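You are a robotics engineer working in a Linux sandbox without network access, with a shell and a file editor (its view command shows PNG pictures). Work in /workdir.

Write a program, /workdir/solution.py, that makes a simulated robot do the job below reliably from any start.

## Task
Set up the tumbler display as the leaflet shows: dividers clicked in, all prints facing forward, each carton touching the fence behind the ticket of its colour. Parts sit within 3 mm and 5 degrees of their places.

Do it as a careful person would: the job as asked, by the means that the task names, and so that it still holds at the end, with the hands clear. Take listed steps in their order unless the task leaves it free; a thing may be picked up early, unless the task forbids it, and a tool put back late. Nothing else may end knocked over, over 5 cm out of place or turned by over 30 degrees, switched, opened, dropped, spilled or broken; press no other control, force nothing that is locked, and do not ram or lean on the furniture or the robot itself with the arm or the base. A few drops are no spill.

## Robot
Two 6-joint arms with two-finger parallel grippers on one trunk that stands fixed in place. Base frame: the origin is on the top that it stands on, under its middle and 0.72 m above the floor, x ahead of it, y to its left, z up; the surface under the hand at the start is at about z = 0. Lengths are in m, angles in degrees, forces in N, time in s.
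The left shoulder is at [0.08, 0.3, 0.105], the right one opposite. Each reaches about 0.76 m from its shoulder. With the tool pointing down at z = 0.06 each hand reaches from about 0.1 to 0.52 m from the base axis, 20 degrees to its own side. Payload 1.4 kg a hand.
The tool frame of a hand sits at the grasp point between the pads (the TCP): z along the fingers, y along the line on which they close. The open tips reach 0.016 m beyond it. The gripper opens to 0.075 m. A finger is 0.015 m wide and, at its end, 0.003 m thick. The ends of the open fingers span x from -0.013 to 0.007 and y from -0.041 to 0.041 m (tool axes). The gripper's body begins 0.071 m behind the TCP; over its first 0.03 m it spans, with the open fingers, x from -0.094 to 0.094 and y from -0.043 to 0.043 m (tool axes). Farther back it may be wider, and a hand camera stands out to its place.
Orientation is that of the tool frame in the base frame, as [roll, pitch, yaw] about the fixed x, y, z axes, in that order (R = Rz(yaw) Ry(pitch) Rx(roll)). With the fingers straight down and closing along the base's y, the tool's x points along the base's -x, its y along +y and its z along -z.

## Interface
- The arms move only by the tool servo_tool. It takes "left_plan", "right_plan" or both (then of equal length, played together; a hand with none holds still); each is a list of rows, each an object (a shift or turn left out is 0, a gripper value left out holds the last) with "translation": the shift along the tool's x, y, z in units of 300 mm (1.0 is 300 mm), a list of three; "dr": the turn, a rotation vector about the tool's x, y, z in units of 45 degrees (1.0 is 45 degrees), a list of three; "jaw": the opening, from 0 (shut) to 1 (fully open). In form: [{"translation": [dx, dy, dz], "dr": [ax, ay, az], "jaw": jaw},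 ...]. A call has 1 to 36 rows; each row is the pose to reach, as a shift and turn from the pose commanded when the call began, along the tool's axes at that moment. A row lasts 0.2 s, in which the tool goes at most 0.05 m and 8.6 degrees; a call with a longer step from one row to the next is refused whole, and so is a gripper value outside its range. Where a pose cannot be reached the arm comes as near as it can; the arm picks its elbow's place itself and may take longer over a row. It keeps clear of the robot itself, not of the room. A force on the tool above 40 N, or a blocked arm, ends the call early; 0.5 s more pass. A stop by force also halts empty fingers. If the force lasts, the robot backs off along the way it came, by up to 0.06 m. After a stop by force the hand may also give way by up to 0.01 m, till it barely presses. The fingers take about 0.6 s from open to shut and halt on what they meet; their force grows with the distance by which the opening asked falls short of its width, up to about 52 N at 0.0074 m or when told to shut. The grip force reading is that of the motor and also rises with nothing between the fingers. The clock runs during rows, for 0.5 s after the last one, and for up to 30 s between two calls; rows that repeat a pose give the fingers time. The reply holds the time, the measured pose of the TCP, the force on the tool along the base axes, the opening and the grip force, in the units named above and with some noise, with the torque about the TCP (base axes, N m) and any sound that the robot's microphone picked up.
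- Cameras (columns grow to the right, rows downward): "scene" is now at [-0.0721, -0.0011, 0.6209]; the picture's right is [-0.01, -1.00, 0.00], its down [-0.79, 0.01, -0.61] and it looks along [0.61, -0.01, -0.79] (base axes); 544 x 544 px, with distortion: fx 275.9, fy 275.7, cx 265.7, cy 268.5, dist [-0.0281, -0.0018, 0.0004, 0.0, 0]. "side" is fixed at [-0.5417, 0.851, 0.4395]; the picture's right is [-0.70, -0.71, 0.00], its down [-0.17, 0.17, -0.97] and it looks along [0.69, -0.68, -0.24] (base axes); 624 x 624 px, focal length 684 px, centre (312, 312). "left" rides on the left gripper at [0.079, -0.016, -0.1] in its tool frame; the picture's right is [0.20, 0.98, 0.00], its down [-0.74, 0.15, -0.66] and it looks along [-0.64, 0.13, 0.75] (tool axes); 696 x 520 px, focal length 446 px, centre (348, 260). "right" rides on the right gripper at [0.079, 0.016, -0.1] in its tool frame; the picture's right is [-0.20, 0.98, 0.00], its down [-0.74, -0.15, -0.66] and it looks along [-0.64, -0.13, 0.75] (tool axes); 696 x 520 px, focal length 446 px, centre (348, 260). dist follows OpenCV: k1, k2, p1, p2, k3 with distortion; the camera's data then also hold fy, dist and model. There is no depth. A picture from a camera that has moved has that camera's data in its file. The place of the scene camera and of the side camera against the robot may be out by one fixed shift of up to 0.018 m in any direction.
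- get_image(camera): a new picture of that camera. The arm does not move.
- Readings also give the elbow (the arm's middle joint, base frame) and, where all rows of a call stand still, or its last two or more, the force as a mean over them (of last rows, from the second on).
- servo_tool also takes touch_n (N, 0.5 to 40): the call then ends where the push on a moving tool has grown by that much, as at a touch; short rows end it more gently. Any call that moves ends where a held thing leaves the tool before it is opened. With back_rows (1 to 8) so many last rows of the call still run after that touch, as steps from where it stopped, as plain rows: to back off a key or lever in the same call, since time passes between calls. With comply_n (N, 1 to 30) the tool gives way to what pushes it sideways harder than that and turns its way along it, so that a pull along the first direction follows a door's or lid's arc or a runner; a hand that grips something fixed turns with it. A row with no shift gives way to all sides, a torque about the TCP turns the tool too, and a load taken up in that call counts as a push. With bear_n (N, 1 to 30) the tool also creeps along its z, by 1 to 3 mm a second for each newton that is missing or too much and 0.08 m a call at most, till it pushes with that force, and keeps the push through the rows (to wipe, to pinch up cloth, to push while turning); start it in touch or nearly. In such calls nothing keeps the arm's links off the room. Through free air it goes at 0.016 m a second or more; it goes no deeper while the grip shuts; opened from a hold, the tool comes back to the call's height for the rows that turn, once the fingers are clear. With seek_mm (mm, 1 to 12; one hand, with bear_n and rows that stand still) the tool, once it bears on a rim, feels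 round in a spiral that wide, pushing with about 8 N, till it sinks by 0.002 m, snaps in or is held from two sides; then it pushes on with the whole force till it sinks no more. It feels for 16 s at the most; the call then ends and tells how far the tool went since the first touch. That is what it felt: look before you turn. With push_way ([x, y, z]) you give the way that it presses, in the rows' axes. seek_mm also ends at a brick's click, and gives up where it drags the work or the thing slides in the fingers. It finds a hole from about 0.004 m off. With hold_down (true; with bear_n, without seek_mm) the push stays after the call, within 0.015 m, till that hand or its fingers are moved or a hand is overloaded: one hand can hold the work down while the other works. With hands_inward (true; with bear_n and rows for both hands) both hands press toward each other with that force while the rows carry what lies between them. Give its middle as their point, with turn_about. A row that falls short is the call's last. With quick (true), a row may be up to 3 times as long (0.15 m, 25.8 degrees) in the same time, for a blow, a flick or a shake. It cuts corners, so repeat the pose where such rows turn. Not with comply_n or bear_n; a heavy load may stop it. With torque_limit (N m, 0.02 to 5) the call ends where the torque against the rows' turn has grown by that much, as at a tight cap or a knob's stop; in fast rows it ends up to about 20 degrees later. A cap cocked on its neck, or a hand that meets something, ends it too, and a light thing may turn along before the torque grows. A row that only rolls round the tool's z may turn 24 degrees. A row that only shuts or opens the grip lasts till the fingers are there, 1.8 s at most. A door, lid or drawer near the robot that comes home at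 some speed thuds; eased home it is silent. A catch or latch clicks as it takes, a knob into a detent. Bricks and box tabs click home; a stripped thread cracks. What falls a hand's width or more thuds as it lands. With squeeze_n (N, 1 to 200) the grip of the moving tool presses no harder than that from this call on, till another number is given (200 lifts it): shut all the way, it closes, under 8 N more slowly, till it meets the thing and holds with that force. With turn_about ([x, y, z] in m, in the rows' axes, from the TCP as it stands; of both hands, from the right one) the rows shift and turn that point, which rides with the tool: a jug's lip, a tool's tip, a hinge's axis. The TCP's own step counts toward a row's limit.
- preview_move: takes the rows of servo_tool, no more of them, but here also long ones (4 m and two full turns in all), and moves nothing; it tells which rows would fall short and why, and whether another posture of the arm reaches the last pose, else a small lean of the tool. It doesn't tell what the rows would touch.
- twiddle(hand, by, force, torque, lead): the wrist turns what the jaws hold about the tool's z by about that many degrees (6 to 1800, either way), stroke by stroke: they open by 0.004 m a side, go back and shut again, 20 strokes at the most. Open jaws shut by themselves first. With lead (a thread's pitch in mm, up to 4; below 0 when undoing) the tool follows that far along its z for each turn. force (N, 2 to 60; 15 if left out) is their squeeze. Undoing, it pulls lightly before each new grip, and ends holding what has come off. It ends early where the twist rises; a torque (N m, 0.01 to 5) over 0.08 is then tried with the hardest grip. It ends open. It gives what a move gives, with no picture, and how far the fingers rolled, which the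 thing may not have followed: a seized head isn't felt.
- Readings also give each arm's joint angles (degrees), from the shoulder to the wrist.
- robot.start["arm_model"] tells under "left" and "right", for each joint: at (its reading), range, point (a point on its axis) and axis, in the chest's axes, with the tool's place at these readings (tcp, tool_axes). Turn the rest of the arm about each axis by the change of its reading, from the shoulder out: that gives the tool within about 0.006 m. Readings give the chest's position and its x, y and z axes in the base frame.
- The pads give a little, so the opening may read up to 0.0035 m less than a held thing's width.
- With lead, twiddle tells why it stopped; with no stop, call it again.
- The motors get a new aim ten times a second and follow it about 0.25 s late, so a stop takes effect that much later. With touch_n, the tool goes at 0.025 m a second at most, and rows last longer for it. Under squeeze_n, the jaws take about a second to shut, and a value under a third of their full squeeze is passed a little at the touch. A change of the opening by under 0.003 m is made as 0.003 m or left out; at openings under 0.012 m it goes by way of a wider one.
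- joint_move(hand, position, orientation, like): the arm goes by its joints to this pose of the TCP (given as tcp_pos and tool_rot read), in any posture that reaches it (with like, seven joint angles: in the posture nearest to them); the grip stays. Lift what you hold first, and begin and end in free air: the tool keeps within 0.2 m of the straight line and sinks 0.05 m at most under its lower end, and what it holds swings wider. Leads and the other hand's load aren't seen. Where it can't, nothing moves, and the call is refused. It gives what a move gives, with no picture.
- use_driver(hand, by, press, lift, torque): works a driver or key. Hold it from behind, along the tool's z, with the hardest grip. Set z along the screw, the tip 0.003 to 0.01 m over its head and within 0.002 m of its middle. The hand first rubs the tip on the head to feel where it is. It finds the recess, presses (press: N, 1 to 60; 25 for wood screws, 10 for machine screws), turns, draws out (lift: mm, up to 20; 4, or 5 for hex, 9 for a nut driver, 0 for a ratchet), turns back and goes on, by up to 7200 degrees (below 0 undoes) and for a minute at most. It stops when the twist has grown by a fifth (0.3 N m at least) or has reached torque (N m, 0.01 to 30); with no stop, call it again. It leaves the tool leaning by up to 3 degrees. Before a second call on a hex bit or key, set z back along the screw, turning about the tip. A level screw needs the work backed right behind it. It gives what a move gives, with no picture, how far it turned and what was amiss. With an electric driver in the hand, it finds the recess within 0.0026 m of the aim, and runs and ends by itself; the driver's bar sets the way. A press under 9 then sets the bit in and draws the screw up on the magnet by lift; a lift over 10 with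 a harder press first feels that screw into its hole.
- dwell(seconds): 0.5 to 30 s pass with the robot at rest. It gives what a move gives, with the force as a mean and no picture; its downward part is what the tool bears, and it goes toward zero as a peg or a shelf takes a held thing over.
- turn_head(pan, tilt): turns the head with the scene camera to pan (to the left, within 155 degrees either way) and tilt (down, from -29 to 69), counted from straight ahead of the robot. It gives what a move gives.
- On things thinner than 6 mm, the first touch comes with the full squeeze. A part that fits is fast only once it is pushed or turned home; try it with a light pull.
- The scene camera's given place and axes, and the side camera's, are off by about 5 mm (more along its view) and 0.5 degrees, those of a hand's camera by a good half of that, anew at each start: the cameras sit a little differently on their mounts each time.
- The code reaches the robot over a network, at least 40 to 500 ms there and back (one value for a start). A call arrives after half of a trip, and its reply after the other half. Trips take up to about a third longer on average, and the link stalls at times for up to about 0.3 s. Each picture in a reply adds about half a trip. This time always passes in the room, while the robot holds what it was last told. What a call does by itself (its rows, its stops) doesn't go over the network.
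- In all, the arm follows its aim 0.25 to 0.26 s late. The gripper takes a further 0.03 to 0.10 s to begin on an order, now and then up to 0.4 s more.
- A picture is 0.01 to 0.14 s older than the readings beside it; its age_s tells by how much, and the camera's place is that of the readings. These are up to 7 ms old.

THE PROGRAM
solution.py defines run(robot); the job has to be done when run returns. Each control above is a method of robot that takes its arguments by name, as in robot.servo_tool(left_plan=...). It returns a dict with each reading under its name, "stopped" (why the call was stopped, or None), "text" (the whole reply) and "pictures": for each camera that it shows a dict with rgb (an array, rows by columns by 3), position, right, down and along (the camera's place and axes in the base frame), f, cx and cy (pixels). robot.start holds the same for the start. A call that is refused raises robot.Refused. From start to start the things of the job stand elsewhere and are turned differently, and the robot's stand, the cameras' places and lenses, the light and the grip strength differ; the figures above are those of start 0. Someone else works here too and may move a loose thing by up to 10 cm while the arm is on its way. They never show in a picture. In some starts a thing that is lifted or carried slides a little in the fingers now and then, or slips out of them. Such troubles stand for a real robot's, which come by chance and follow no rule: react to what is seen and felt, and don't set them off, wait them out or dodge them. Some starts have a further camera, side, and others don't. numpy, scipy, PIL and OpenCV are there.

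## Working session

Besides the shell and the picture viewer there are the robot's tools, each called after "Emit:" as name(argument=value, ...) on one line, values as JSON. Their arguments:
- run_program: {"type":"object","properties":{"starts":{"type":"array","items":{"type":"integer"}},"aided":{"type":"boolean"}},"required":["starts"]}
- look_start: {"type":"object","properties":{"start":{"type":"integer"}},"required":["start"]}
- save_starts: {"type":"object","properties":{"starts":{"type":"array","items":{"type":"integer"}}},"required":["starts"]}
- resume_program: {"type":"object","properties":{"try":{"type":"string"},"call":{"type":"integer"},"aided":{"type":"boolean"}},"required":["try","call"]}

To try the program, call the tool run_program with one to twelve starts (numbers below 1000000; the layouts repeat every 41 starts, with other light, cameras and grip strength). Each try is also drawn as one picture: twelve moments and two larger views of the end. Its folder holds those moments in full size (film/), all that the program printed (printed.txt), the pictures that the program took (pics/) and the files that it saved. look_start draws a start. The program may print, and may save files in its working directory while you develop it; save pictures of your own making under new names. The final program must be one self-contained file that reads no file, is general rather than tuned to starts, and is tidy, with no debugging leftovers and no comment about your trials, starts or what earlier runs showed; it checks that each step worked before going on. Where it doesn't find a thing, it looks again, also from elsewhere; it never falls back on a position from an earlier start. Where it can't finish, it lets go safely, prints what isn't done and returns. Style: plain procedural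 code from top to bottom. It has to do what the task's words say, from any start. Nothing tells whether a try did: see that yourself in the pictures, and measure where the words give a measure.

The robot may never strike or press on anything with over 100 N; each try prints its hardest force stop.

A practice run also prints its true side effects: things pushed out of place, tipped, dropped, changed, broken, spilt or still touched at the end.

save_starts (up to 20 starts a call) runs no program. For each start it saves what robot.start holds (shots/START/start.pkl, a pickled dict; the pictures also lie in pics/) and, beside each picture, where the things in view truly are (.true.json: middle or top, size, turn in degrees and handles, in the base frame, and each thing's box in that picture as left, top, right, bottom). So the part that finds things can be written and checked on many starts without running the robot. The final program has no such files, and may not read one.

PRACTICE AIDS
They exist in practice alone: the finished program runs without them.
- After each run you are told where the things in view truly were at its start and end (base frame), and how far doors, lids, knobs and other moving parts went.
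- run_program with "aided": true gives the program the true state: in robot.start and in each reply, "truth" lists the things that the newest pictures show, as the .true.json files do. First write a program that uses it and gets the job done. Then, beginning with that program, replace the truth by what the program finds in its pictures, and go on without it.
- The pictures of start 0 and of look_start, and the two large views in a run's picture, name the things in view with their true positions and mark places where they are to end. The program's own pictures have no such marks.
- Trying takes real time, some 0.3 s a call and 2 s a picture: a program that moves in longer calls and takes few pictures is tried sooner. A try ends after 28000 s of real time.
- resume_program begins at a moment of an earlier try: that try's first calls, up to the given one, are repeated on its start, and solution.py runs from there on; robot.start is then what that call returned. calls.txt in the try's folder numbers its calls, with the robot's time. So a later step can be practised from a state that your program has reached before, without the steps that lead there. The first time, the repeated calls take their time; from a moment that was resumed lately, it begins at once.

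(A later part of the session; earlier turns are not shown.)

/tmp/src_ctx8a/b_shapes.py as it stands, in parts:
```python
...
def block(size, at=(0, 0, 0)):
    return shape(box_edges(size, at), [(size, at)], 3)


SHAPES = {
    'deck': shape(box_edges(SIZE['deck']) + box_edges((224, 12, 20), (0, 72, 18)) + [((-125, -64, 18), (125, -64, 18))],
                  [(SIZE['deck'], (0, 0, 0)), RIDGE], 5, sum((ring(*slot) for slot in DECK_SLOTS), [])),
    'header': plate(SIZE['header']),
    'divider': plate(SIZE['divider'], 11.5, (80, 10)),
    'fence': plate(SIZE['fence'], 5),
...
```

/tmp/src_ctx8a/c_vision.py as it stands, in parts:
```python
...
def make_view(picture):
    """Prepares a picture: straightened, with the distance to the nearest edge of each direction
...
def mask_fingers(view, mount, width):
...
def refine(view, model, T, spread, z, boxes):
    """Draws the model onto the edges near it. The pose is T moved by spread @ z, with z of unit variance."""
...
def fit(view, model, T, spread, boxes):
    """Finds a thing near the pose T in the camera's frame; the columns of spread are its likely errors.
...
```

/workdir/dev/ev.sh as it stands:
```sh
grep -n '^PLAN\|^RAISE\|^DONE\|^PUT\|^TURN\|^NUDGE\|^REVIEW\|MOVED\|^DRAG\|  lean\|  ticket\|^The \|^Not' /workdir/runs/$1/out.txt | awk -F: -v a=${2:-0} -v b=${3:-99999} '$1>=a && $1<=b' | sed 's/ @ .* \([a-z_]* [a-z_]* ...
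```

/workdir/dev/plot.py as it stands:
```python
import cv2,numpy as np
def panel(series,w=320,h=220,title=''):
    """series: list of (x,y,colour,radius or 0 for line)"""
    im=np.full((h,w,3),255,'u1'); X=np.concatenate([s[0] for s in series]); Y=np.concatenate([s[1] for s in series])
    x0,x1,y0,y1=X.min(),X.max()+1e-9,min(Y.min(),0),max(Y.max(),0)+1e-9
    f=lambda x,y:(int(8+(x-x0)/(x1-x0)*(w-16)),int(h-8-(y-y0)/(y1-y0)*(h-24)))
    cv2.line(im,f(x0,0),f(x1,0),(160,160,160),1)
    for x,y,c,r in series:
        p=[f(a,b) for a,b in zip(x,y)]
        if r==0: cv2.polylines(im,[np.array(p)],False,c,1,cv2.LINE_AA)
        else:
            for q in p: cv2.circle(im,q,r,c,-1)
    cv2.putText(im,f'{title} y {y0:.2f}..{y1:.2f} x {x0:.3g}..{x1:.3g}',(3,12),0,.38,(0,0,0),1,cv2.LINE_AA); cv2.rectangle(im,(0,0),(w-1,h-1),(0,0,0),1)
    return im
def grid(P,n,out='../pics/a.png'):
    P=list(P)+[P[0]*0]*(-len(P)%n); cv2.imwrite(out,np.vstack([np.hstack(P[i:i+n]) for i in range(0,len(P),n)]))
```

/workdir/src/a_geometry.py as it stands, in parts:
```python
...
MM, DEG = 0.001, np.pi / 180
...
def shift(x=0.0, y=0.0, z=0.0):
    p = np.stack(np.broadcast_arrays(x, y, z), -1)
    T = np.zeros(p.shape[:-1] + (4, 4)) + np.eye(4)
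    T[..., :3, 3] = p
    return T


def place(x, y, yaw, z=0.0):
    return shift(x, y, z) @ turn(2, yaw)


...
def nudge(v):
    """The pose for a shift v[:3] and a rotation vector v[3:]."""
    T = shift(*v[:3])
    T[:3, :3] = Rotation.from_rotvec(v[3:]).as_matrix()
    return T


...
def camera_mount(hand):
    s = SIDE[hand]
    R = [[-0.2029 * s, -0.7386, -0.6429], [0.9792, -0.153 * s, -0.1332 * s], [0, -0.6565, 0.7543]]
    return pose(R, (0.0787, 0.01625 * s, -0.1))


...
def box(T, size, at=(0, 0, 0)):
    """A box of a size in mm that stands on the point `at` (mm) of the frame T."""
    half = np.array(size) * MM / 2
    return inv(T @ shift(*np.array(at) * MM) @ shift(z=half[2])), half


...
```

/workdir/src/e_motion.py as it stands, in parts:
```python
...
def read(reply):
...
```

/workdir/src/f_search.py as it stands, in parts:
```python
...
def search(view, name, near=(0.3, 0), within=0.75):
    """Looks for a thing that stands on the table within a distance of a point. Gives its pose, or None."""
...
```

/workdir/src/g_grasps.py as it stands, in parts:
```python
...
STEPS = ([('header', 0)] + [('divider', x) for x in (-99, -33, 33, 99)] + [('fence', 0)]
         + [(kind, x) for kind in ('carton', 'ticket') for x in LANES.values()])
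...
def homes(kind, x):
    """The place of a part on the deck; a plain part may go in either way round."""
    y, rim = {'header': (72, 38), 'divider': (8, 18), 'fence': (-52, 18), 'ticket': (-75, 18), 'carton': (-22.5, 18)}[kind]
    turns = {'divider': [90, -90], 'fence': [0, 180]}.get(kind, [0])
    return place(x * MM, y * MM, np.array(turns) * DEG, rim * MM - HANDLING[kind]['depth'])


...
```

View /workdir/pics/a.png

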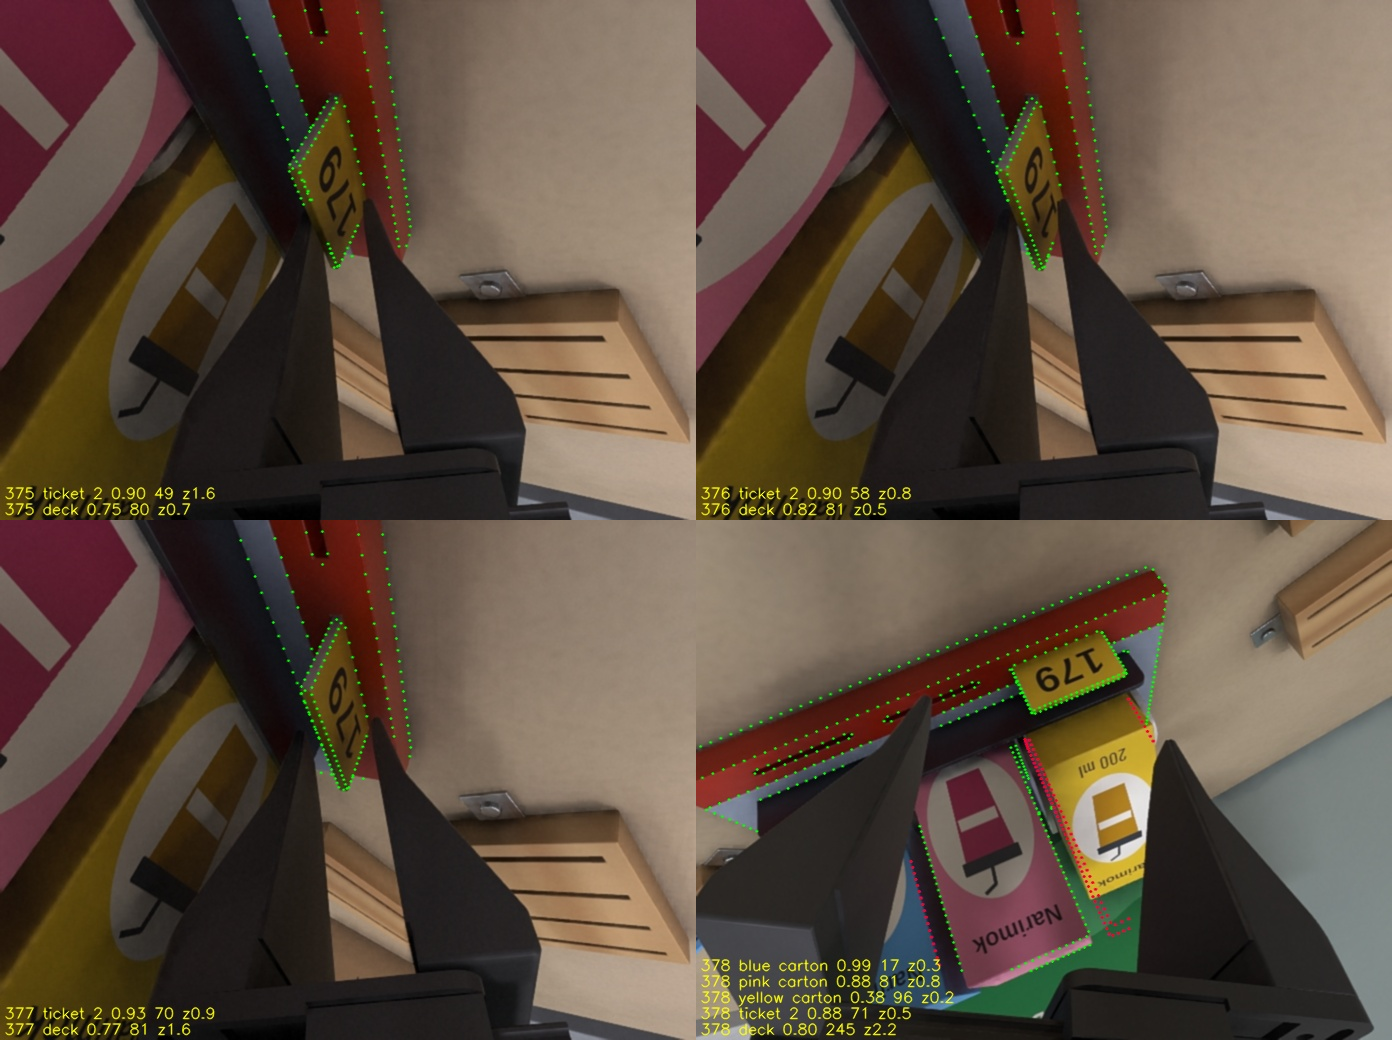

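```bash
cd /workdir; cat /tmp/lg2.py; cat > /tmp/a1.py <<'E'
import pickle,numpy as np
L=pickle.load(open('/workdir/runs/036_start277/log.pkl','rb'))
np.set_printoptions(precision=1,suppress=True,linewidth=200)
idx=[i for i,l in enumerate(L) if l[1]=='right' and abs(l[6]['right_gripper_width']-0.0205)<1e-4]
print(idx)
E
python3 /tmp/a1.py; sed -n '903,975p' runs/036_start277/out.txt | grep -v '    v[0-9]\|trail' | cut -c1-150 | head -40
```

```text
import pickle,sys,numpy as np
L=pickle.load(open(f'/workdir/runs/{sys.argv[1]}/log.pkl','rb'))
t0,t1=map(float,sys.argv[2:4])
for j,m in enumerate(L):
    r=m[6];h=m[1]
    if t0<=r['time']<=t1: print(j,h[0],len(m[2])-1,'t',r['time'],r[h+'_tcp_pos'],r[h+'_tool_rot'],'w',r[h+'_gripper_width'],'G',r[h+'_gripper_force'],'F',r[h+'_contact_force'],'q',np.round(np.degrees(m[3])),'aim',np.round(np.degrees(m[2][-1])),(r['stopped'] or '')[:40],[x for x in r['text'].splitlines() if 'heard' in x])
[727, 742, 749, 755, 756, 757, 758, 761, 762, 763, 814, 815, 816, 817, 818]
PLAN ticket 2 -66 0.9017149629504464 right [0.0 0.0 35.4 | -178.5 0.0 23.5]
    travel right 0 gap [53 46 36 41 17] [17.0] [5 -11 125 65 -15 -87]
    travel right 2 gap [28 41 50 44 17] [17.0] [5 -11 125 65 -15 -87]
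  gripped 0.0021 [1.4 -0.0 1.0 | 0.3 0.1 0.2]
  ways [10.8 11.6] 1 -1 [2.4 3.5]
    travel right 1 gap [11 126 127 106 18] [11.1] [65 31 76 50 17 -4]
    watch left ('ticket 2', 'deck') 8 [12.90 13.50 16.29]
    travel left 0 gap [50 90 120 99 64] [49.9] [5 -20 96 79 33 99]
  offset [-4.7 -2.4 43.9 | 16.6 8.0 1.3] sd [0.8 0.2 0.8 | 0.4 1.1 0.3] [array([-0.4,  0.2,  0.7])]
  TRUE ticket 2 in deck [-68.1 -83.5 71.0] believed [-67.8 -83.7 72.2] tilt 19 yaw 3 [0.049, 0.092]
  offset [-4.6 1.2 21.5 | 16.7 7.3 1.4] sd [0.7 0.2 0.7 | 0.3 1.1 0.3] [array([-1.2,  2.4,  0.4])]
  TRUE ticket 2 in deck [-68.6 -80.4 48.0] believed [-67.9 -80.2 49.4] tilt 19 yaw 2 [0.027, 0.069]
    settle [0.1 -0.6 0.6] [0.00 0.00 0.00 0.00 0.00 0.00]
  feel [0 0 -1] from [-4.5 3.8 18.7] to [-3.8 3.9 12.3] held 6
  feel [0 -1 0] from [-3.7 3.2 12.0] to [-2.1 0.1 7.6] held 7
  feel [1 0 0] from [-2.1 0.1 7.6] to [1.3 1.2 7.7] held 7
  felt [0.3 -0.4 -3.1] top [-3.8 3.9 1.3] True
  level [3.2 1.5 6.4 | 17.2 -0.4 0.2]
  lean ticket 2 True [-3.6] 0.0241
  TRUE ticket 2 in deck [-65.3 -73.9 26.0] believed [-66.8 -73.3 26.1] tilt 5 yaw 0 [0.007, 0.045]
  lean ticket 2 True [-3.5] 0.0231
  TRUE ticket 2 in deck [-65.3 -73.9 26.0] believed [-66.7 -73.3 26.1] tilt 5 yaw 0 [0.007, 0.045]
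  lean ticket 2 True [-3.6] 0.0221
  TRUE ticket 2 in deck [-65.3 -73.9 26.0] believed [-66.8 -73.3 26.1] tilt 5 yaw 0 [0.007, 0.045]
  lean ticket 2 True [-3.7] 0.0211
  TRUE ticket 2 in deck [-65.3 -73.9 26.0] believed [-66.6 -73.3 26.1] tilt 5 yaw 0 [0.007, 0.045]
  lean ticket 2 True [-3.7] 0.0201
  TRUE ticket 2 in deck [-65.3 -73.9 26.0] believed [-66.6 -73.2 26.1] tilt 5 yaw 0 [0.007, 0.045]
  lean ticket 2 True [-3.8] 0.0191
  TRUE ticket 2 in deck [-65.3 -73.9 26.0] believed [-66.5 -73.2 26.1] tilt 5 yaw 0 [0.007, 0.045]
  lean ticket 2 True [-3.9] 0.0181
  TRUE ticket 2 in deck [-65.3 -73.9 26.0] believed [-66.4 -73.1 26.1] tilt 5 yaw 0 [0.007, 0.045]
  lean ticket 2 True [-3.9] 0.017
  TRUE ticket 2 in deck [-65.3 -73.9 26.0] believed [-66.4 -73.1 26.1] tilt 5 yaw 0 [0.007, 0.045]
  lean ticket 2 True [-3.9] 0.0161
  TRUE ticket 2 in deck [-65.3 -73.9 26.0] believed [-66.3 -73.1 26.1] tilt 5 yaw 0 [0.007, 0.045]
```

```bash
cd /workdir; python3 - <<'E'
import pickle,numpy as np
L=pickle.load(open('/workdir/runs/036_start277/log.pkl','rb'))
for j in range(720,745):
    m=L[j];r=m[6];h=m[1]
    if j<723 and j>720: continue
    print(j,h[0],len(m[2])-1,r['time'],r[h+'_tcp_pos'],r[h+'_tool_rot'],r[h+'_gripper_width'],r[h+'_contact_force'],np.round(np.degrees(m[3])),np.round(np.degrees(m[2][-1])),(r['stopped'] or '')[:40])
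    if j>731: break
E
grep -n 'travel.*gap \[-' runs/03[156]*/out.txt | cut -c1-130 | head -30; sed -n 60,185p src/a_geometry.py
```

```text
720 r 3 1451.3 [0.3095, 0.0802, 0.0548] [-156.2, 11.5, -111.3] 0.0122 [0.7, 1.3, 0.1] [65. 40. 68. 58. 23. -4.] [65. 40. 68. 58. 23. -4.] 
723 r 3 1455.9 [0.3094, 0.0802, 0.0549] [-156.2, 11.6, -111.3] 0.0142 [0.6, 1.3, 0.3] [65. 40. 68. 58. 23. -3.] [65. 40. 68. 58. 23. -4.] 
724 r 3 1457.1 [0.3094, 0.0802, 0.0549] [-156.2, 11.6, -111.3] 0.0102 [0.9, -0.1, -0.8] [65. 40. 69. 58. 23. -4.] [65. 40. 68. 58. 23. -4.] 
725 r 3 1458.8 [0.3094, 0.0802, 0.055] [-156.2, 11.6, -111.3] 0.0132 [0.4, 1.3, -0.1] [65. 40. 68. 58. 23. -3.] [65. 40. 68. 58. 23. -4.] 
726 r 3 1460.2 [0.3095, 0.0802, 0.055] [-156.2, 11.6, -111.3] 0.0085 [0.2, 1.8, -0.1] [65. 40. 69. 58. 23. -4.] [65. 40. 68. 58. 23. -4.] 
727 r 3 1462.1 [0.3095, 0.0802, 0.055] [-156.2, 11.6, -111.3] 0.0205 [0.7, 0.7, -0.3] [65. 40. 68. 58. 23. -3.] [65. 40. 68. 58. 23. -4.] 
728 r 3 1464.3 [0.3095, 0.0802, 0.055] [-156.2, 11.6, -111.3] 0.0135 [-0.1, 2.0, -0.2] [65. 40. 68. 58. 23. -3.] [65. 40. 68. 58. 23. -4.] 
729 r 4 1465.8 [0.3134, 0.0791, 0.0545] [-153.1, 11.1, -110.3] 0.0135 [-2.4, -6.5, -0.9] [65. 40. 69. 58. 23. -4.] [66. 41. 69. 57. 27. -4.] 
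730 r 4 1467.3 [0.31, 0.0802, 0.0531] [-155.6, 11.3, -111.0] 0.0135 [-0.5, -3.3, -2.1] [66. 41. 69. 58. 26. -4.] [65. 41. 68. 58. 23. -4.] 
731 r 6 1469.2 [0.3133, 0.0801, 0.0544] [-150.9, 10.9, -109.5] 0.0135 [1.3, 5.7, 2.2] [65. 40. 69. 58. 24. -4.] [66. 41. 69. 57. 29. -5.] 
732 r 5 1470.9 [0.3136, 0.0792, 0.0555] [-152.5, 11.1, -110.2] 0.0135 [-0.2, -0.8, -0.4] [67. 41. 69. 57. 28. -4.] [66. 41. 68. 58. 26. -4.] 
runs/031_start258/out.txt:334:    travel right 1 gap [-1 45 48 48 28] [-0.8] [37 45 34 71 -68 -62]
runs/031_start258/out.txt:866:    travel left 0 gap [-2 21 33 57 62] [-1.8] [-40 -11 108 79 6 71]
runs/031_start258/out.txt:922:    travel left 0 gap [-48 -7 113 124 52] [-48.0] [25 -30 72 48 0 0]
runs/031_start258/out.txt:1484:    travel right 1 gap [-4 30 119 79 52] [-3.6] [-25 -30 72 48 0 0]
runs/031_start263/out.txt:337:    travel right 1 gap [-1 94 67 104 49] [-1.1] [-13 -12 103 79 -27 62]
runs/031_start263/out.txt:512:    travel right 1 gap [-0 81 61 55 55] [-0.1] [50 -29 148 48 54 -57]
runs/031_start264/out.txt:147:    travel left 0 gap [-3 127 126 123 52] [-2.8] [25 -30 72 48 0 0]
runs/031_start264/out.txt:869:    travel right 1 gap [-3 74 93 107 52] [-3.2] [-25 -30 72 48 0 0]
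runs/031_start264/out.txt:1025:    travel right 1 gap [-25 96 112 91 52] [-25.3] [-25 -30 72 48 0 0]
runs/031_start264/out.txt:1333:    travel right 1 gap [-1 22 71 105 52] [-1.3] [-25 -30 72 48 0 0]
runs/031_start265/out.txt:210:    travel right 1 gap [-2 119 91 126 9] [-1.9] [35 20 68 62 -36 -46]
runs/031_start265/out.txt:292:    travel right 1 gap [-2 28 84 90 74] [-1.9] [19 -26 104 79 -1 80]
runs/031_start265/out.txt:442:    travel right 3 gap [-6 95 77 77 52] [-8.8] [-25 -30 72 48 0 0]
runs/031_start265/out.txt:1679:    travel right 0 gap [-1 -13 -23 -56 -79] [-79.4] [59 62 34 67 -30 120]
runs/031_start265/out.txt:1681:    travel right 0 gap [-2 -12 -23 -56 -79] [-79.3] [59 62 34 67 -30 120]
runs/031_start265/out.txt:1685:    travel left 1 gap [-45 59 54 74 52] [-45.4] [25 -30 72 48 0 0]
runs/031_start265/out.txt:1704:    travel right 3 gap [-26 -26 -63 -94 -105] [-106.4] [63 73 14 76 -29 122]
runs/031_start265/out.txt:1706:    travel right 3 gap [-22 -33 -67 -95 -105] [-106.2] [63 73 14 76 -29 122]
runs/031_start265/out.txt:1713:    travel right 3 gap [-21 3 52 61 52] [-24.1] [-25 -30 72 48 0 0]
runs/031_start265/out.txt:1715:    travel right 1 gap [-21 36 53 42 52] [-24.0] [-25 -30 72 48 0 0]
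runs/035_start266/out.txt:337:    travel left 0 gap [-13 25 126 123 52] [-13.4] [25 -30 72 48 0 0]
runs/035_start266/out.txt:1145:    travel right 1 gap [-0 50 63 110 52] [-1.4] [-25 -30 72 48 0 0]
runs/035_start267/out.txt:382:    travel left 0 gap [-15 55 126 123 52] [-14.8] [25 -30 72 48 0 0]
runs/035_start267/out.txt:611:    travel left 1 gap [-3 109 118 126 52] [-3.2] [25 -30 72 48 0 0]
runs/035_start267/out.txt:1216:    travel right 1 gap [-12 125 126 81 52] [-12.3] [-25 -30 72 48 0 0]
runs/035_start268/out.txt:612:    travel right 0 gap [-21 35 73 107 52] [-21.2] [-25 -30 72 48 0 0]
runs/035_start269/out.txt:155:    travel right 0 gap [-1 62 75 70 28] [-0.8] [14 -31 147 -24 -45 -6]
runs/035_start269/out.txt:952:    travel right 1 gap [-20 84 126 126 52] [-19.8] [-25 -30 72 48 0 0]
runs/035_start270/out.txt:358:    travel left 1 gap [-2 124 127 59 65] [-2.1] [-60 15 93 51 -12 -42]
runs/035_start270/out.txt:733:    travel right 0 gap [-21 31 87 121 52] [-20.9] [-25 -30 72 48 0 0]
    return points @ np.swapaxes(T[..., :3, :3], -1, -2) + T[..., None, :3, 3]


def yaw_of(T):
    return np.arctan2(T[..., 1, 0], T[..., 0, 0])


def wrap(angle):
    return (angle + np.pi) % (2 * np.pi) - np.pi


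# ---------------------------------------------------------------- the arms

HANDS = ('left', 'right')
SIDE = {'left': -1, 'right': 1}
BASE = {'left': np.array([0.06, 0.3, 0.105]), 'right': np.array([0.06, -0.3, 0.105])}
SHOULDER, UPPER, FORE, WRIST, BEND = 0.02, 0.264, 0.25224, 0.0745, 0.24005
TOOL = np.array([0.044, 0.0, 0.1657])
LOW = np.array([-148, -88, 22, -88, -80, -118]) * DEG
HIGH = np.array([148, 118, 175, 88, 80, 118]) * DEG
OPENING = 0.075


def joint_frames(hand, q):
    """The frame after each of the six joints, and then the tool."""
    q = np.moveaxis(np.asarray(q, float), -1, 0)
    frames = [shift(*BASE[hand]) @ turn(2, q[0])]
    frames.append(frames[-1] @ shift(SHOULDER) @ turn(1, q[1]))
    frames.append(frames[-1] @ shift(z=UPPER) @ turn(1, q[2] - BEND))
    frames.append(frames[-1] @ shift(z=FORE) @ turn(1, q[3] + BEND))
    frames.append(frames[-1] @ shift(z=WRIST) @ turn(0, q[4]))
    frames.append(frames[-1] @ turn(2, q[5]))
    return frames + [frames[-1] @ shift(*TOOL)]


def fk(hand, q):
    return joint_frames(hand, q)[6]


def ik(hand, T):
    """Joint angles for tool poses. A pose out of reach gives an elbow beyond its limit."""
    R = T[..., :3, :3]
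    w = T[..., :3, 3] - R @ TOOL - BASE[hand]
    pan = np.arctan2(w[..., 1], w[..., 0])
    M = turn(2, -pan)[..., :3, :3] @ R
    pitch = np.arctan2(M[..., 0, 2], M[..., 2, 2]) % (2 * np.pi)
    r = np.hypot(w[..., 0], w[..., 1]) - SHOULDER - WRIST * np.sin(pitch)
    z = w[..., 2] - WRIST * np.cos(pitch)
    elbow = np.arccos(np.clip((r * r + z * z - UPPER ** 2 - FORE ** 2) / (2 * UPPER * FORE), -1, 1))
    lift = np.arctan2(r, z) - np.arctan2(FORE * np.sin(elbow), UPPER + FORE * np.cos(elbow))
    return np.stack([pan, lift, elbow + BEND, pitch - lift - elbow - BEND,
                     -np.arcsin(np.clip(M[..., 1, 2], -1, 1)), np.arctan2(M[..., 1, 0], M[..., 1, 1])], -1)


def jacobian(hand, q):
    """Shift and turn of the tool, along the base axes, for a turn of each joint."""
    frames = joint_frames(hand, q)
    axes = np.stack([F[..., :3, k] for F, k in zip(frames, (2, 1, 1, 1, 0, 2))], -2)
    levers = frames[6][..., None, :3, 3] - np.stack([F[..., :3, 3] for F in frames[:6]], -2)
    return np.swapaxes(np.concatenate([np.cross(axes, levers), axes], -1), -1, -2)


def angles_near(hand, T, q):
    """The joint angles for the tool pose T that lie next to q."""
    weight = np.repeat([1, 0.1], 3)
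    for _ in range(2):
        now = fk(hand, q)
        miss = np.r_[T[:3, 3] - now[:3, 3], twist(T @ inv(now))[3:]] * weight
        J = jacobian(hand, q) * weight[:, None]
        q = q + np.linalg.solve(J.T @ J + 1e-5 * np.eye(6), J.T @ miss)
    return q


def slack(q):
    """Degrees that are left to the nearest joint limit."""
    return np.minimum(q - LOW, HIGH - q).min(-1) / DEG


def camera_mount(hand):
    s = SIDE[hand]
    R = [[-0.2029 * s, -0.7386, -0.6429], [0.9792, -0.153 * s, -0.1332 * s], [0, -0.6565, 0.7543]]
    return pose(R, (0.0787, 0.01625 * s, -0.1))


# Balls (x, y, z, radius in mm) that cover the links, by the frame that they ride in.
LINK_BALLS = {1: [(0, 0, 70, 48), (0, 0, 130, 48), (0, 0, 190, 48), (0, 0, 264, 62)],
              2: [(-40, 0, 50, 50), (-32, 0, 105, 40), (-22, 0, 155, 40), (-11, 0, 205, 40), (0, 0, 252, 48)],
              3: [(-50, 0, 74, 38), (-72, 0, 74, 36), (-45, 0, 30, 30)]}
FINGER_BALLS = [(1, 0, 11, 5), (1, 1, 0, 6), (-8, 1, 0, 5), (0, 2, -15, 8), (-16, 2, -15, 8), (-27, 1, -16, 5),
                (-3, 6, -32, 11), (-27, 6, -32, 11), (-40, 2, -31, 6), (-6, 11, -52, 14), (-30, 11, -52, 14), (-48, 11, -55, 14)]
FINGERS = 2 * len(FINGER_BALLS)


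def hand_balls(hand, width):
    s = SIDE[hand]
    balls = [(x, k * (y + width / 2 / MM), z, r) for x, y, z, r in FINGER_BALLS for k in (-1, 1)]
    balls += [(x, y, -81, 21) for x in (-11, -44, -77) for y in (-28, 0, 28)]
    balls += [(-85, y, -80, 12) for y in (-35, -12, 12, 35)] + [(-44, 0, z, 32) for z in (-115, -145, -175, -195)]
    balls += [(88, 18 * s, -113, 21), (58, 14 * s, -117, 12), (34, 10 * s, -119, 12), (8, 6 * s, -120, 12)]
    return np.array(balls) * MM


def arm_balls(hand, q, at_tool):
    """Centres and radii of the balls of a whole arm, with the given ones at its tool."""
    frames = joint_frames(hand, q)
    parts = [(frames[k], np.array(b) * MM) for k, b in LINK_BALLS.items()] + [(frames[6], at_tool)]
    return np.concatenate([carry(T, b[:, :3]) for T, b in parts], -2), np.concatenate([b[:, 3] for _, b in parts])


def box(T, size, at=(0, 0, 0)):
    """A box of a size in mm that stands on the point `at` (mm) of the frame T."""
    half = np.array(size) * MM / 2
    return inv(T @ shift(*np.array(at) * MM) @ shift(z=half[2])), half


def gap(centres, radii, boxes):
    """The least distance between each set of balls and the boxes."""
    points = np.ascontiguousarray(centres.reshape(-1, 3).T, np.float32)
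    least = np.ones(points.shape[1], np.float32)
    for to_box, half in boxes:
        to_box = to_box.astype(np.float32)
        d = np.abs(to_box[:3, :3] @ points + to_box[:3, 3:]) - half[:, None].astype(np.float32)
        out = np.maximum(d, 0)
        least = np.minimum(least, np.sqrt((out * out).sum(0)) + np.minimum(d.max(0), 0))
    return (least.reshape(centres.shape[:-1]) - radii).min(-1)
```

```bash
cd /workdir; python3 dev/cx.py 036 | cut -c1-140; grep -h '^END' runs/036_start27[2-6]/out.txt | awk '/ticket|fence/{printf "%s ", $(NF-2)} END{print ""}'; sed -n '1100,1112p' runs/036_start275/out.txt | cut -c1-170; bash dev/ev.sh 036_start274 900 1400| grep -v '  lean\|MOVED'
```

```text
036_start272 yell meas err x   0.0 y   0.5 sd 0.3 | pushed x  -0.5 tilt   0.1 | true x  -0.4 y  0.9 yaw 0 | seat x  -1.6 y  2.1 
036_start272 yell meas err x   0.0 y   0.5 sd 0.3 | pushed x   0.1 tilt   0.0 | true x   2.6 y  0.1 yaw 0 | seat x   2.6 y  1.9 
036_start272 yell meas err x   0.0 y   0.5 sd 0.3 | pushed x   0.4 tilt   0.1 | true x   2.6 y  0.1 yaw 0 | seat x   2.6 y  1.3 
036_start272 pink meas err x  -1.0 y   0.3 sd 0.3 | pushed x  -1.1 tilt   0.2 | true x  -0.7 y  0.0 yaw 0 | seat x  -1.6 y -0.7 
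036_start272 blue meas err x   0.2 y   1.0 sd 0.3 | pushed x  -0.9 tilt   0.3 | true x  -0.9 y -0.9 yaw 0 | seat x  -1.5 y  0.0 
036_start273 yell meas err x   0.0 y   0.1 sd 0.3 | pushed x   1.4 tilt  -0.0 | true x   1.5 y  0.1 yaw 0 | seat x  -1.3 y  2.2 
036_start273 pink meas err x  -0.4 y   0.8 sd 0.3 | pushed x   0.8 tilt  -0.0 | true x   1.0 y -0.2 yaw 0 | seat x   0.5 y  0.0 
036_start273 blue meas err x  -0.1 y   1.2 sd 0.4 | pushed x   1.5 tilt  -0.3 | true x   1.7 y  1.2 yaw 0 | seat x   0.7 y  1.3 
036_start274 yell meas err x   0.8 y  -0.7 sd 0.4 | pushed x   0.8 tilt  -0.2 | true x  -0.5 y  1.3 yaw 0 | seat x   0.0 y  1.0 
036_start274 pink meas err x  -0.3 y   0.1 sd 0.3 | pushed x  -1.2 tilt   0.2 | true x  -1.4 y -0.1 yaw 0 | seat x   0.4 y -0.3 
036_start274 blue meas err x   0.4 y   1.7 sd 0.3 | pushed x   0.4 tilt  -0.1 | true x  -0.2 y -0.8 yaw 0 | seat x   1.4 y  1.2 
036_start275 yell meas err x   0.1 y   2.4 sd 0.5 | pushed x  -0.4 tilt   0.0 | true x  -0.1 y -1.4 yaw 0 | seat x   0.0 y  0.5 
036_start275 pink meas err x   0.7 y   2.1 sd 0.4 | pushed x  -1.5 tilt   0.2 | true x  -1.1 y -0.6 yaw 0 | seat x  -1.5 y  0.1 
036_start275 pink meas err x   0.7 y   2.1 sd 0.4 | pushed x  -0.9 tilt   0.2 | true x   1.1 y -1.0 yaw 0 | seat x   0.3 y  0.1 
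036_start275 blue meas err x   0.1 y   2.0 sd 0.4 | pushed x   0.4 tilt  -0.0 | true x   0.1 y -0.2 yaw 0 | seat x   0.1 y  0.2 
036_start276 yell meas err x  -0.3 y   1.9 sd 0.3 | pushed x  -1.0 tilt   0.4 | true x  -1.0 y -0.6 yaw 0 | seat x  -0.9 y  2.6 
036_start276 pink meas err x  -0.1 y   1.6 sd 0.4 | pushed x  -0.2 tilt   0.3 | true x   0.0 y -0.3 yaw 0 | seat x  -0.7 y  0.3 
036_start276 blue meas err x  -0.9 y   2.0 sd 0.2 | pushed x   0.4 tilt   0.0 | true x   1.1 y  0.0 yaw 0 | seat x   0.0 y  0.7 
036_start277 yell meas err x   0.4 y   1.3 sd 0.3 | pushed x   0.5 tilt   0.2 | true x   1.2 y -0.8 yaw 0 | seat x   0.7 y  0.7 
036_start277 pink meas err x  -0.4 y   0.9 sd 0.3 | pushed x   1.2 tilt   0.1 | true x   1.4 y -0.7 yaw 0 | seat x   0.6 y  0.4 
036_start277 blue meas err x   0.1 y   2.6 sd 0.4 | pushed x   0.0 tilt   0.1 | true x  -0.6 y -0.7 yaw 0 | seat x  -0.8 y  0.2 
21 mean [-0.    0.01  0.09  0.35 -0.35  0.97] sd [0.45 0.87 0.16 1.18 0.94 0.9 ]
[[ 1.   -0.05 -0.12 -0.08  0.21  0.17]
 [-0.05  1.   -0.71  0.66 -0.3   0.02]
 [-0.12 -0.71  1.   -0.39 -0.02  0.24]
 [-0.08  0.66 -0.39  1.   -0.37  0.18]
 [ 0.21 -0.3  -0.02 -0.37  1.   -0.07]
 [ 0.17  0.02  0.24  0.18 -0.07  1.  ]]
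0 2 2 0 0 2 3 2 0 2 2 0 0 2 2 1 0 2 2 2 
    v320 right ticket 3 ok 0.80/59 z=1.0 [-0.5 -0.1 0.2 | -1.1 -0.1 0.1]
  lean ticket 3 True [-0.6] 0.0151
  TRUE ticket 3 in deck [0.5 -75.4 26.0] believed [-0.4 -74.7 26.2] tilt 0 yaw 0 [0.007, 0.045]
    v321 right deck ok 0.78/86 z=0.7 [0.0 -0.0 -0.1 | 0.0 -0.0 -0.0]
    v321 right ticket 3 ok 0.80/69 z=1.3 [-0.5 -0.2 0.3 | -1.3 -0.0 0.2]
  lean ticket 3 True [-0.7] 0.02
  TRUE ticket 3 in deck [0.8 -76.4 26.0] believed [-0.5 -74.7 26.2] tilt 1 yaw 0 [0.007, 0.045]
    watch left ('ticket 3', 'deck') 80 [6.75 7.25 7.49]
    watch right ('ticket 3', 'deck') 12 [11.55 12.56 12.56]
  no way right [-35 11 64 87 59 75 92 108 123 109 91 72 52] [77 20 92 60 20 -1] [-25 -30 72 48 0 0]
RAISE 2 there is no clear way for the arm @ insert_ticket check_seat inspect park travel find_way call 957
Trouble: there is no clear way for the arm
    travel left 0 gap [38 65 71 64 52] [37.8] [25 -30 72 48 0 0]
905:    v258 left  ticket 3 MISS 0.00/0 z=0.0 [0.0 -0.0 0.0 | -0.0 -0.0 -0.0]
911:    v262 left  ticket 3 MISS 0.00/0 z=0.0 [0.0 0.0 -0.0 | 0.0 -0.0 -0.0]
1062:    v295 left  ticket 3 ok 0.97/71 z=1.1 [-0.4 -0.3 1.2 | 2.8 -0.2 -0.2]
1066:    v295 left  ticket 2 ok 0.94/71 z=0.6 [0.1 0.1 -0.2 | -0.4 0.0 0.0]
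1069:DONE ticket 3 [-0.6 -0.3 1.2 | 2.9 -0.2 -0.2]
1073:PLAN ticket 1 66 0.91 right [0.0 0.0 35.4 | -178.5 0.0 23.5]
1090:    v302 left  ticket 1 ok 0.80/72 z=1.5 [0.7 -0.2 -1.9 | 0.2 -0.5 0.2]
1097:    v307 left  ticket 1 ok 0.68/72 z=0.7 [0.5 -0.1 0.2 | 0.1 -0.1 0.0]
1152:    v317 left  ticket 1 ok 0.86/71 z=0.9 [-0.2 -0.2 0.7 | 2.7 0.2 0.1]
1156:    v317 left  ticket 2 ok 0.77/71 z=1.0 [0.0 -0.5 -0.0 | -0.7 -0.1 -0.1]
1157:    v317 left  ticket 3 ok 0.78/71 z=1.0 [0.1 0.2 -0.5 | -0.4 0.1 0.2]
1160:DONE ticket 1 [-0.1 -0.3 0.9 | 3.5 0.3 0.1]
1171:    v319 left  ticket 1 MISS 0.43/72 z=1.0 [-0.0 0.4 -0.0 | 0.8 -0.0 -0.3]
1172:    v319 left  ticket 2 ok 0.97/51 z=2.1 [-0.1 0.1 -0.4 | -0.7 0.0 0.0]
1173:    v319 left  ticket 3 ok 0.82/73 z=0.9 [0.0 -0.3 0.0 | -0.3 -0.1 -0.2]
1214:REVIEW carton ['yellow carton']
1218:PLAN yellow carton -66 0.76 right [0.0 0.0 104.0 | -173.9 0.0 46.6]
1250:    v328 left  ticket 1 MISS 0.53/71 z=1.0 [0.1 -0.2 0.2 | 1.0 0.0 0.0]
1251:    v328 left  ticket 2 ok 0.87/71 z=0.6 [0.1 -0.0 0.1 | -0.1 0.1 0.1]
1252:    v328 left  ticket 3 ok 0.86/71 z=0.4 [-0.0 0.1 -0.0 | 0.2 0.0 -0.0]
1255:RAISE 1 the yellow carton is not in the middle of its lane @ set_in shelve 1020
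1263:PLAN yellow carton -66 0.76 right [0.0 0.0 104.0 | -173.9 0.0 46.6]
1290:    v335 left  ticket 1 ok 0.81/39 z=1.4 [0.1 -0.1 0.4 | 1.7 0.0 -0.1]
1291:    v335 left  ticket 2 ok 0.77/50 z=0.4 [-0.1 0.1 -0.0 | 0.1 0.0 0.0]
1292:    v335 left  ticket 3 ok 0.79/72 z=0.6 [0.0 -0.1 0.1 | 0.0 0.0 0.0]
1295:DONE yellow carton [1.2 -0.6 -0.0 | -0.2 -0.2 -0.0]
1306:    v337 left  ticket 1 MISS 0.59/71 z=0.4 [-0.0 0.0 0.0 | 0.1 0.0 0.1]
1307:    v337 left  ticket 2 ok 0.94/71 z=0.8 [0.0 -0.1 -0.0 | 0.0 0.0 0.1]
1308:    v337 left  ticket 3 ok 0.91/71 z=0.5 [-0.0 -0.0 -0.0 | 0.1 0.0 -0.0]
1319:    v338 left  ticket 1 MISS 0.44/72 z=0.5 [0.0 -0.1 0.0 | 0.0 -0.0 -0.2]
1320:    v338 left  ticket 2 ok 0.83/50 z=0.1 [0.0 0.0 0.0 | 0.0 -0.0 0.0]
1321:    v338 left  ticket 3 ok 0.88/38 z=0.2 [0.0 -0.0 0.0 | 0.0 0.0 -0.0]
1332:    v339 left  ticket 1 MISS 0.53/71 z=1.8 [-0.4 0.3 -0.2 | 0.5 -0.0 0.0]
1333:    v339 left  ticket 2 ok 0.91/71 z=0.5 [0.1 0.1 -0.1 | 0.0 0.0 -0.0]
1334:    v339 left  ticket 3 ok 0.91/61 z=1.1 [0.2 -0.0 0.1 | 0.0 0.0 0.0]
1337:REVIEW carton []
1347:    v340 left  ticket 1 MISS 0.62/72 z=0.7 [0.0 -0.1 0.1 | 0.2 0.0 0.0]
1348:    v340 left  ticket 2 ok 0.88/41 z=0.1 [-0.0 -0.0 0.0 | -0.0 0.0 0.0]
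1349:    v340 left  ticket 3 ok 0.96/55 z=0.3 [-0.0 0.0 -0.0 | 0.0 0.0 0.0]
1352:REVIEW header []
1362:    v341 left  ticket 1 MISS 0.50/71 z=0.8 [-0.1 0.2 -0.0 | 0.4 0.0 -0.0]
1363:    v341 left  ticket 2 ok 0.91/71 z=0.7 [0.1 -0.0 -0.0 | 0.0 -0.0 0.0]
1364:    v341 left  ticket 3 ok 0.96/61 z=0.4 [0.1 -0.0 0.0 | -0.0 -0.0 0.0]
1367:NUDGE fence left [-103.0 -18.4 42.5 | -146.0 5.4 -18.3] 1.0
1392:    v346 left  ticket 1 MISS 0.31/71 z=0.9 [-0.1 -0.1 0.3 | -0.3 -0.1 0.1]
1393:    v346 left  ticket 2 MISS 0.53/71 z=1.2 [-0.1 -0.1 0.4 | -0.1 0.0 -0.1]
1394:    v346 left  ticket 3 MISS 0.48/71 z=2.1 [-0.7 0.2 0.5 | -0.0 -0.4 -0.2]
```

```bash
cd /workdir; head -c 600 runs/036_start276/printed.txt; echo; tail -3 runs/036_start276/calls.txt; ls runs/036_start276/pics | tail -6; ls runs/036_start276/film | head -30 | tr '\n' ' '; cat dev/load.py; tail -14 runs/036_start276/out.txt
```

```text
1038 1899.7 s get_image
1039 1904.3 s servo_tool
1040 1904.7 s get_image
996_right.json
996_right.png
997_scene.json
997_scene.png
999_right.json
999_right.png
00_0s.png 01_88s.png 02_182s.png 03_410s.png 04_556s.png 05_719s.png 06_869s.png 07_1053s.png 08_1236s.png 09_1511s.png 10_1695s.png 11_1905s.png OFFLINE=1
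import glob,pickle,time,sys
exec(''.join(open(n).read() for n in sorted(glob.glob('/workdir/src/[a-y]_*.py')))+open('/workdir/dev/dbg.py').read())
np.set_printoptions(precision=2,suppress=True,linewidth=190)
from plot import *
import os; os.makedirs('/workdir/pics/v',exist_ok=True); DEV.out='/workdir/pics/v'
    travel right 0 gap [74 72 123 108 52] [51.9] [-25 -30 72 48 0 0]
END display deck [-0.0 0.0 19.0] tilt 0 yaw 0
END front fence [1.4 -52.2 25.0] tilt 0 yaw 0
END header board [-0.2 73.4 102.0] tilt 2 yaw 0
END little tumbler carton [-66.2 -22.5 81.0] tilt 0 yaw 0
END yellow price ticket [-64.9 -76.1 26.0] tilt 2 yaw 0
END little tumbler carton [0.0 -22.8 81.0] tilt 0 yaw 0
END pink price ticket [0.7 -75.6 26.0] tilt 2 yaw 0
END little tumbler carton [67.1 -22.5 81.0] tilt 0 yaw 0
END blue price ticket [66.9 -75.9 26.0] tilt 2 yaw 0
END lane divider [99.3 7.8 36.0] tilt 0 yaw 90
END lane divider [33.0 8.1 36.0] tilt 0 yaw 90
END lane divider [-32.6 7.6 36.0] tilt 0 yaw 90
END lane divider [-98.8 7.9 36.0] tilt 0 yaw 90
```

```bash
cd /workdir/dev; cat > an40.py <<'E'
exec(open('load.py').read())
import json,re
from PIL import Image
decks={'036_start272':(.337,.013,-146),'036_start273':(.368,.014,-141),'036_start274':(.341,.002,-135),'036_start275':(.269,0,-105),'036_start276':(.348,-.093,-128)}
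res={}
variants=[(56,125),(55.4,125),(56,124.4),(55.4,124.4),(55,124)]
for r,(x,y,a) in decks.items():
    D=place(x,y,a*DEG); d='/workdir/runs/'+r
    C=[[float(v) for v in re.search(r'\[(.*)\]',l)[1].split()] for l in open(d+'/out.txt') if l.startswith('END little')]
    homesC=[shift(c[0]*MM,c[1]*MM,.018) for c in C]
    parts=[(np.eye(4),b) for b in SHAPES['deck']['blocks']]+[(homes(k,xx)[0],b) for k,xx in STEPS for b in SHAPES[k]['blocks']]
    fs=sorted([p for p in glob.glob(d+'/pics/*.json') if 'scene' not in p and 'side' not in p],key=lambda p:int(os.path.basename(p).split('_')[0]))[-22:]
    for p in fs:
        j=json.load(open(p)); j['rgb']=np.array(Image.open(p[:-4]+'png').convert('RGB')); v=make_view(j); hand=p.split('_')[-1][:-5]
        mask_fingers(v,camera_mount(hand),.075)
        T=inv(v['T'])@D; B=[box(t,*b) for t,b in parts]
        S=np.diag([8*MM]*3+[2*DEG]*3)
        z,info,share,seen=fit(v,SHAPES['deck'],T,S,B)
        if share<.6 or seen<200: continue
        T=T@nudge(S@z); eye=inv(T)[:3,3]
        for H in homesC:
            Bc=[(tb@H,h) for tb,h in B]; out=[]
            for w,h in variants:
                S2=np.diag([3*MM,7*MM,.5*MM,.5*DEG,.5*DEG,3*DEG])
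                z,info,share,seen=refine(v,block((w,w,h)),T@H,S2,np.zeros(6),[(tb,hh-.0006*(abs(hh[0]-.028)<1e-4)) for tb,hh in Bc])
                out.append(np.r_[(S2@z)[:3]/MM,share,seen])
            if out[0][3]>.7 and out[0][4]>120: res.setdefault('e',[]).append(np.r_[(eye-H[:3,3]-(0,0,.06))/norm(eye-H[:3,3]-(0,0,.06))]); res.setdefault('o',[]).append(out)
E,O=np.array(res['e']),np.array(res['o']); print(len(E),E.mean(0),E.std(0))
for k,vv in enumerate(variants):
    print(vv,'mean',O[:,k].mean(0),'sd',O[:,k,:3].std(0),'along view',(O[:,k,:2]*E[:,:2]).sum(1).mean().round(2))
E
python3 an40.py
```

```text
49 [ 0.12 -0.33  0.76] [0.45 0.23 0.22]
(56, 125) mean [ -0.15   0.52   0.03   0.87 148.88] sd [0.92 1.29 0.31] along view -0.62
(55.4, 125) mean [  0.02   0.14   0.32   0.84 139.08] sd [0.89 1.2  0.21] along view -0.31
(56, 124.4) mean [ -0.12   0.71   0.19   0.86 148.65] sd [1.26 1.32 0.3 ] along view -0.82
(55.4, 124.4) mean [  0.08   0.38   0.4    0.81 138.29] sd [1.24 1.22 0.25] along view -0.52
(55, 124) mean [  0.22   0.61   0.19   0.82 105.49] sd [1.25 2.15 0.19] along view -0.65
```

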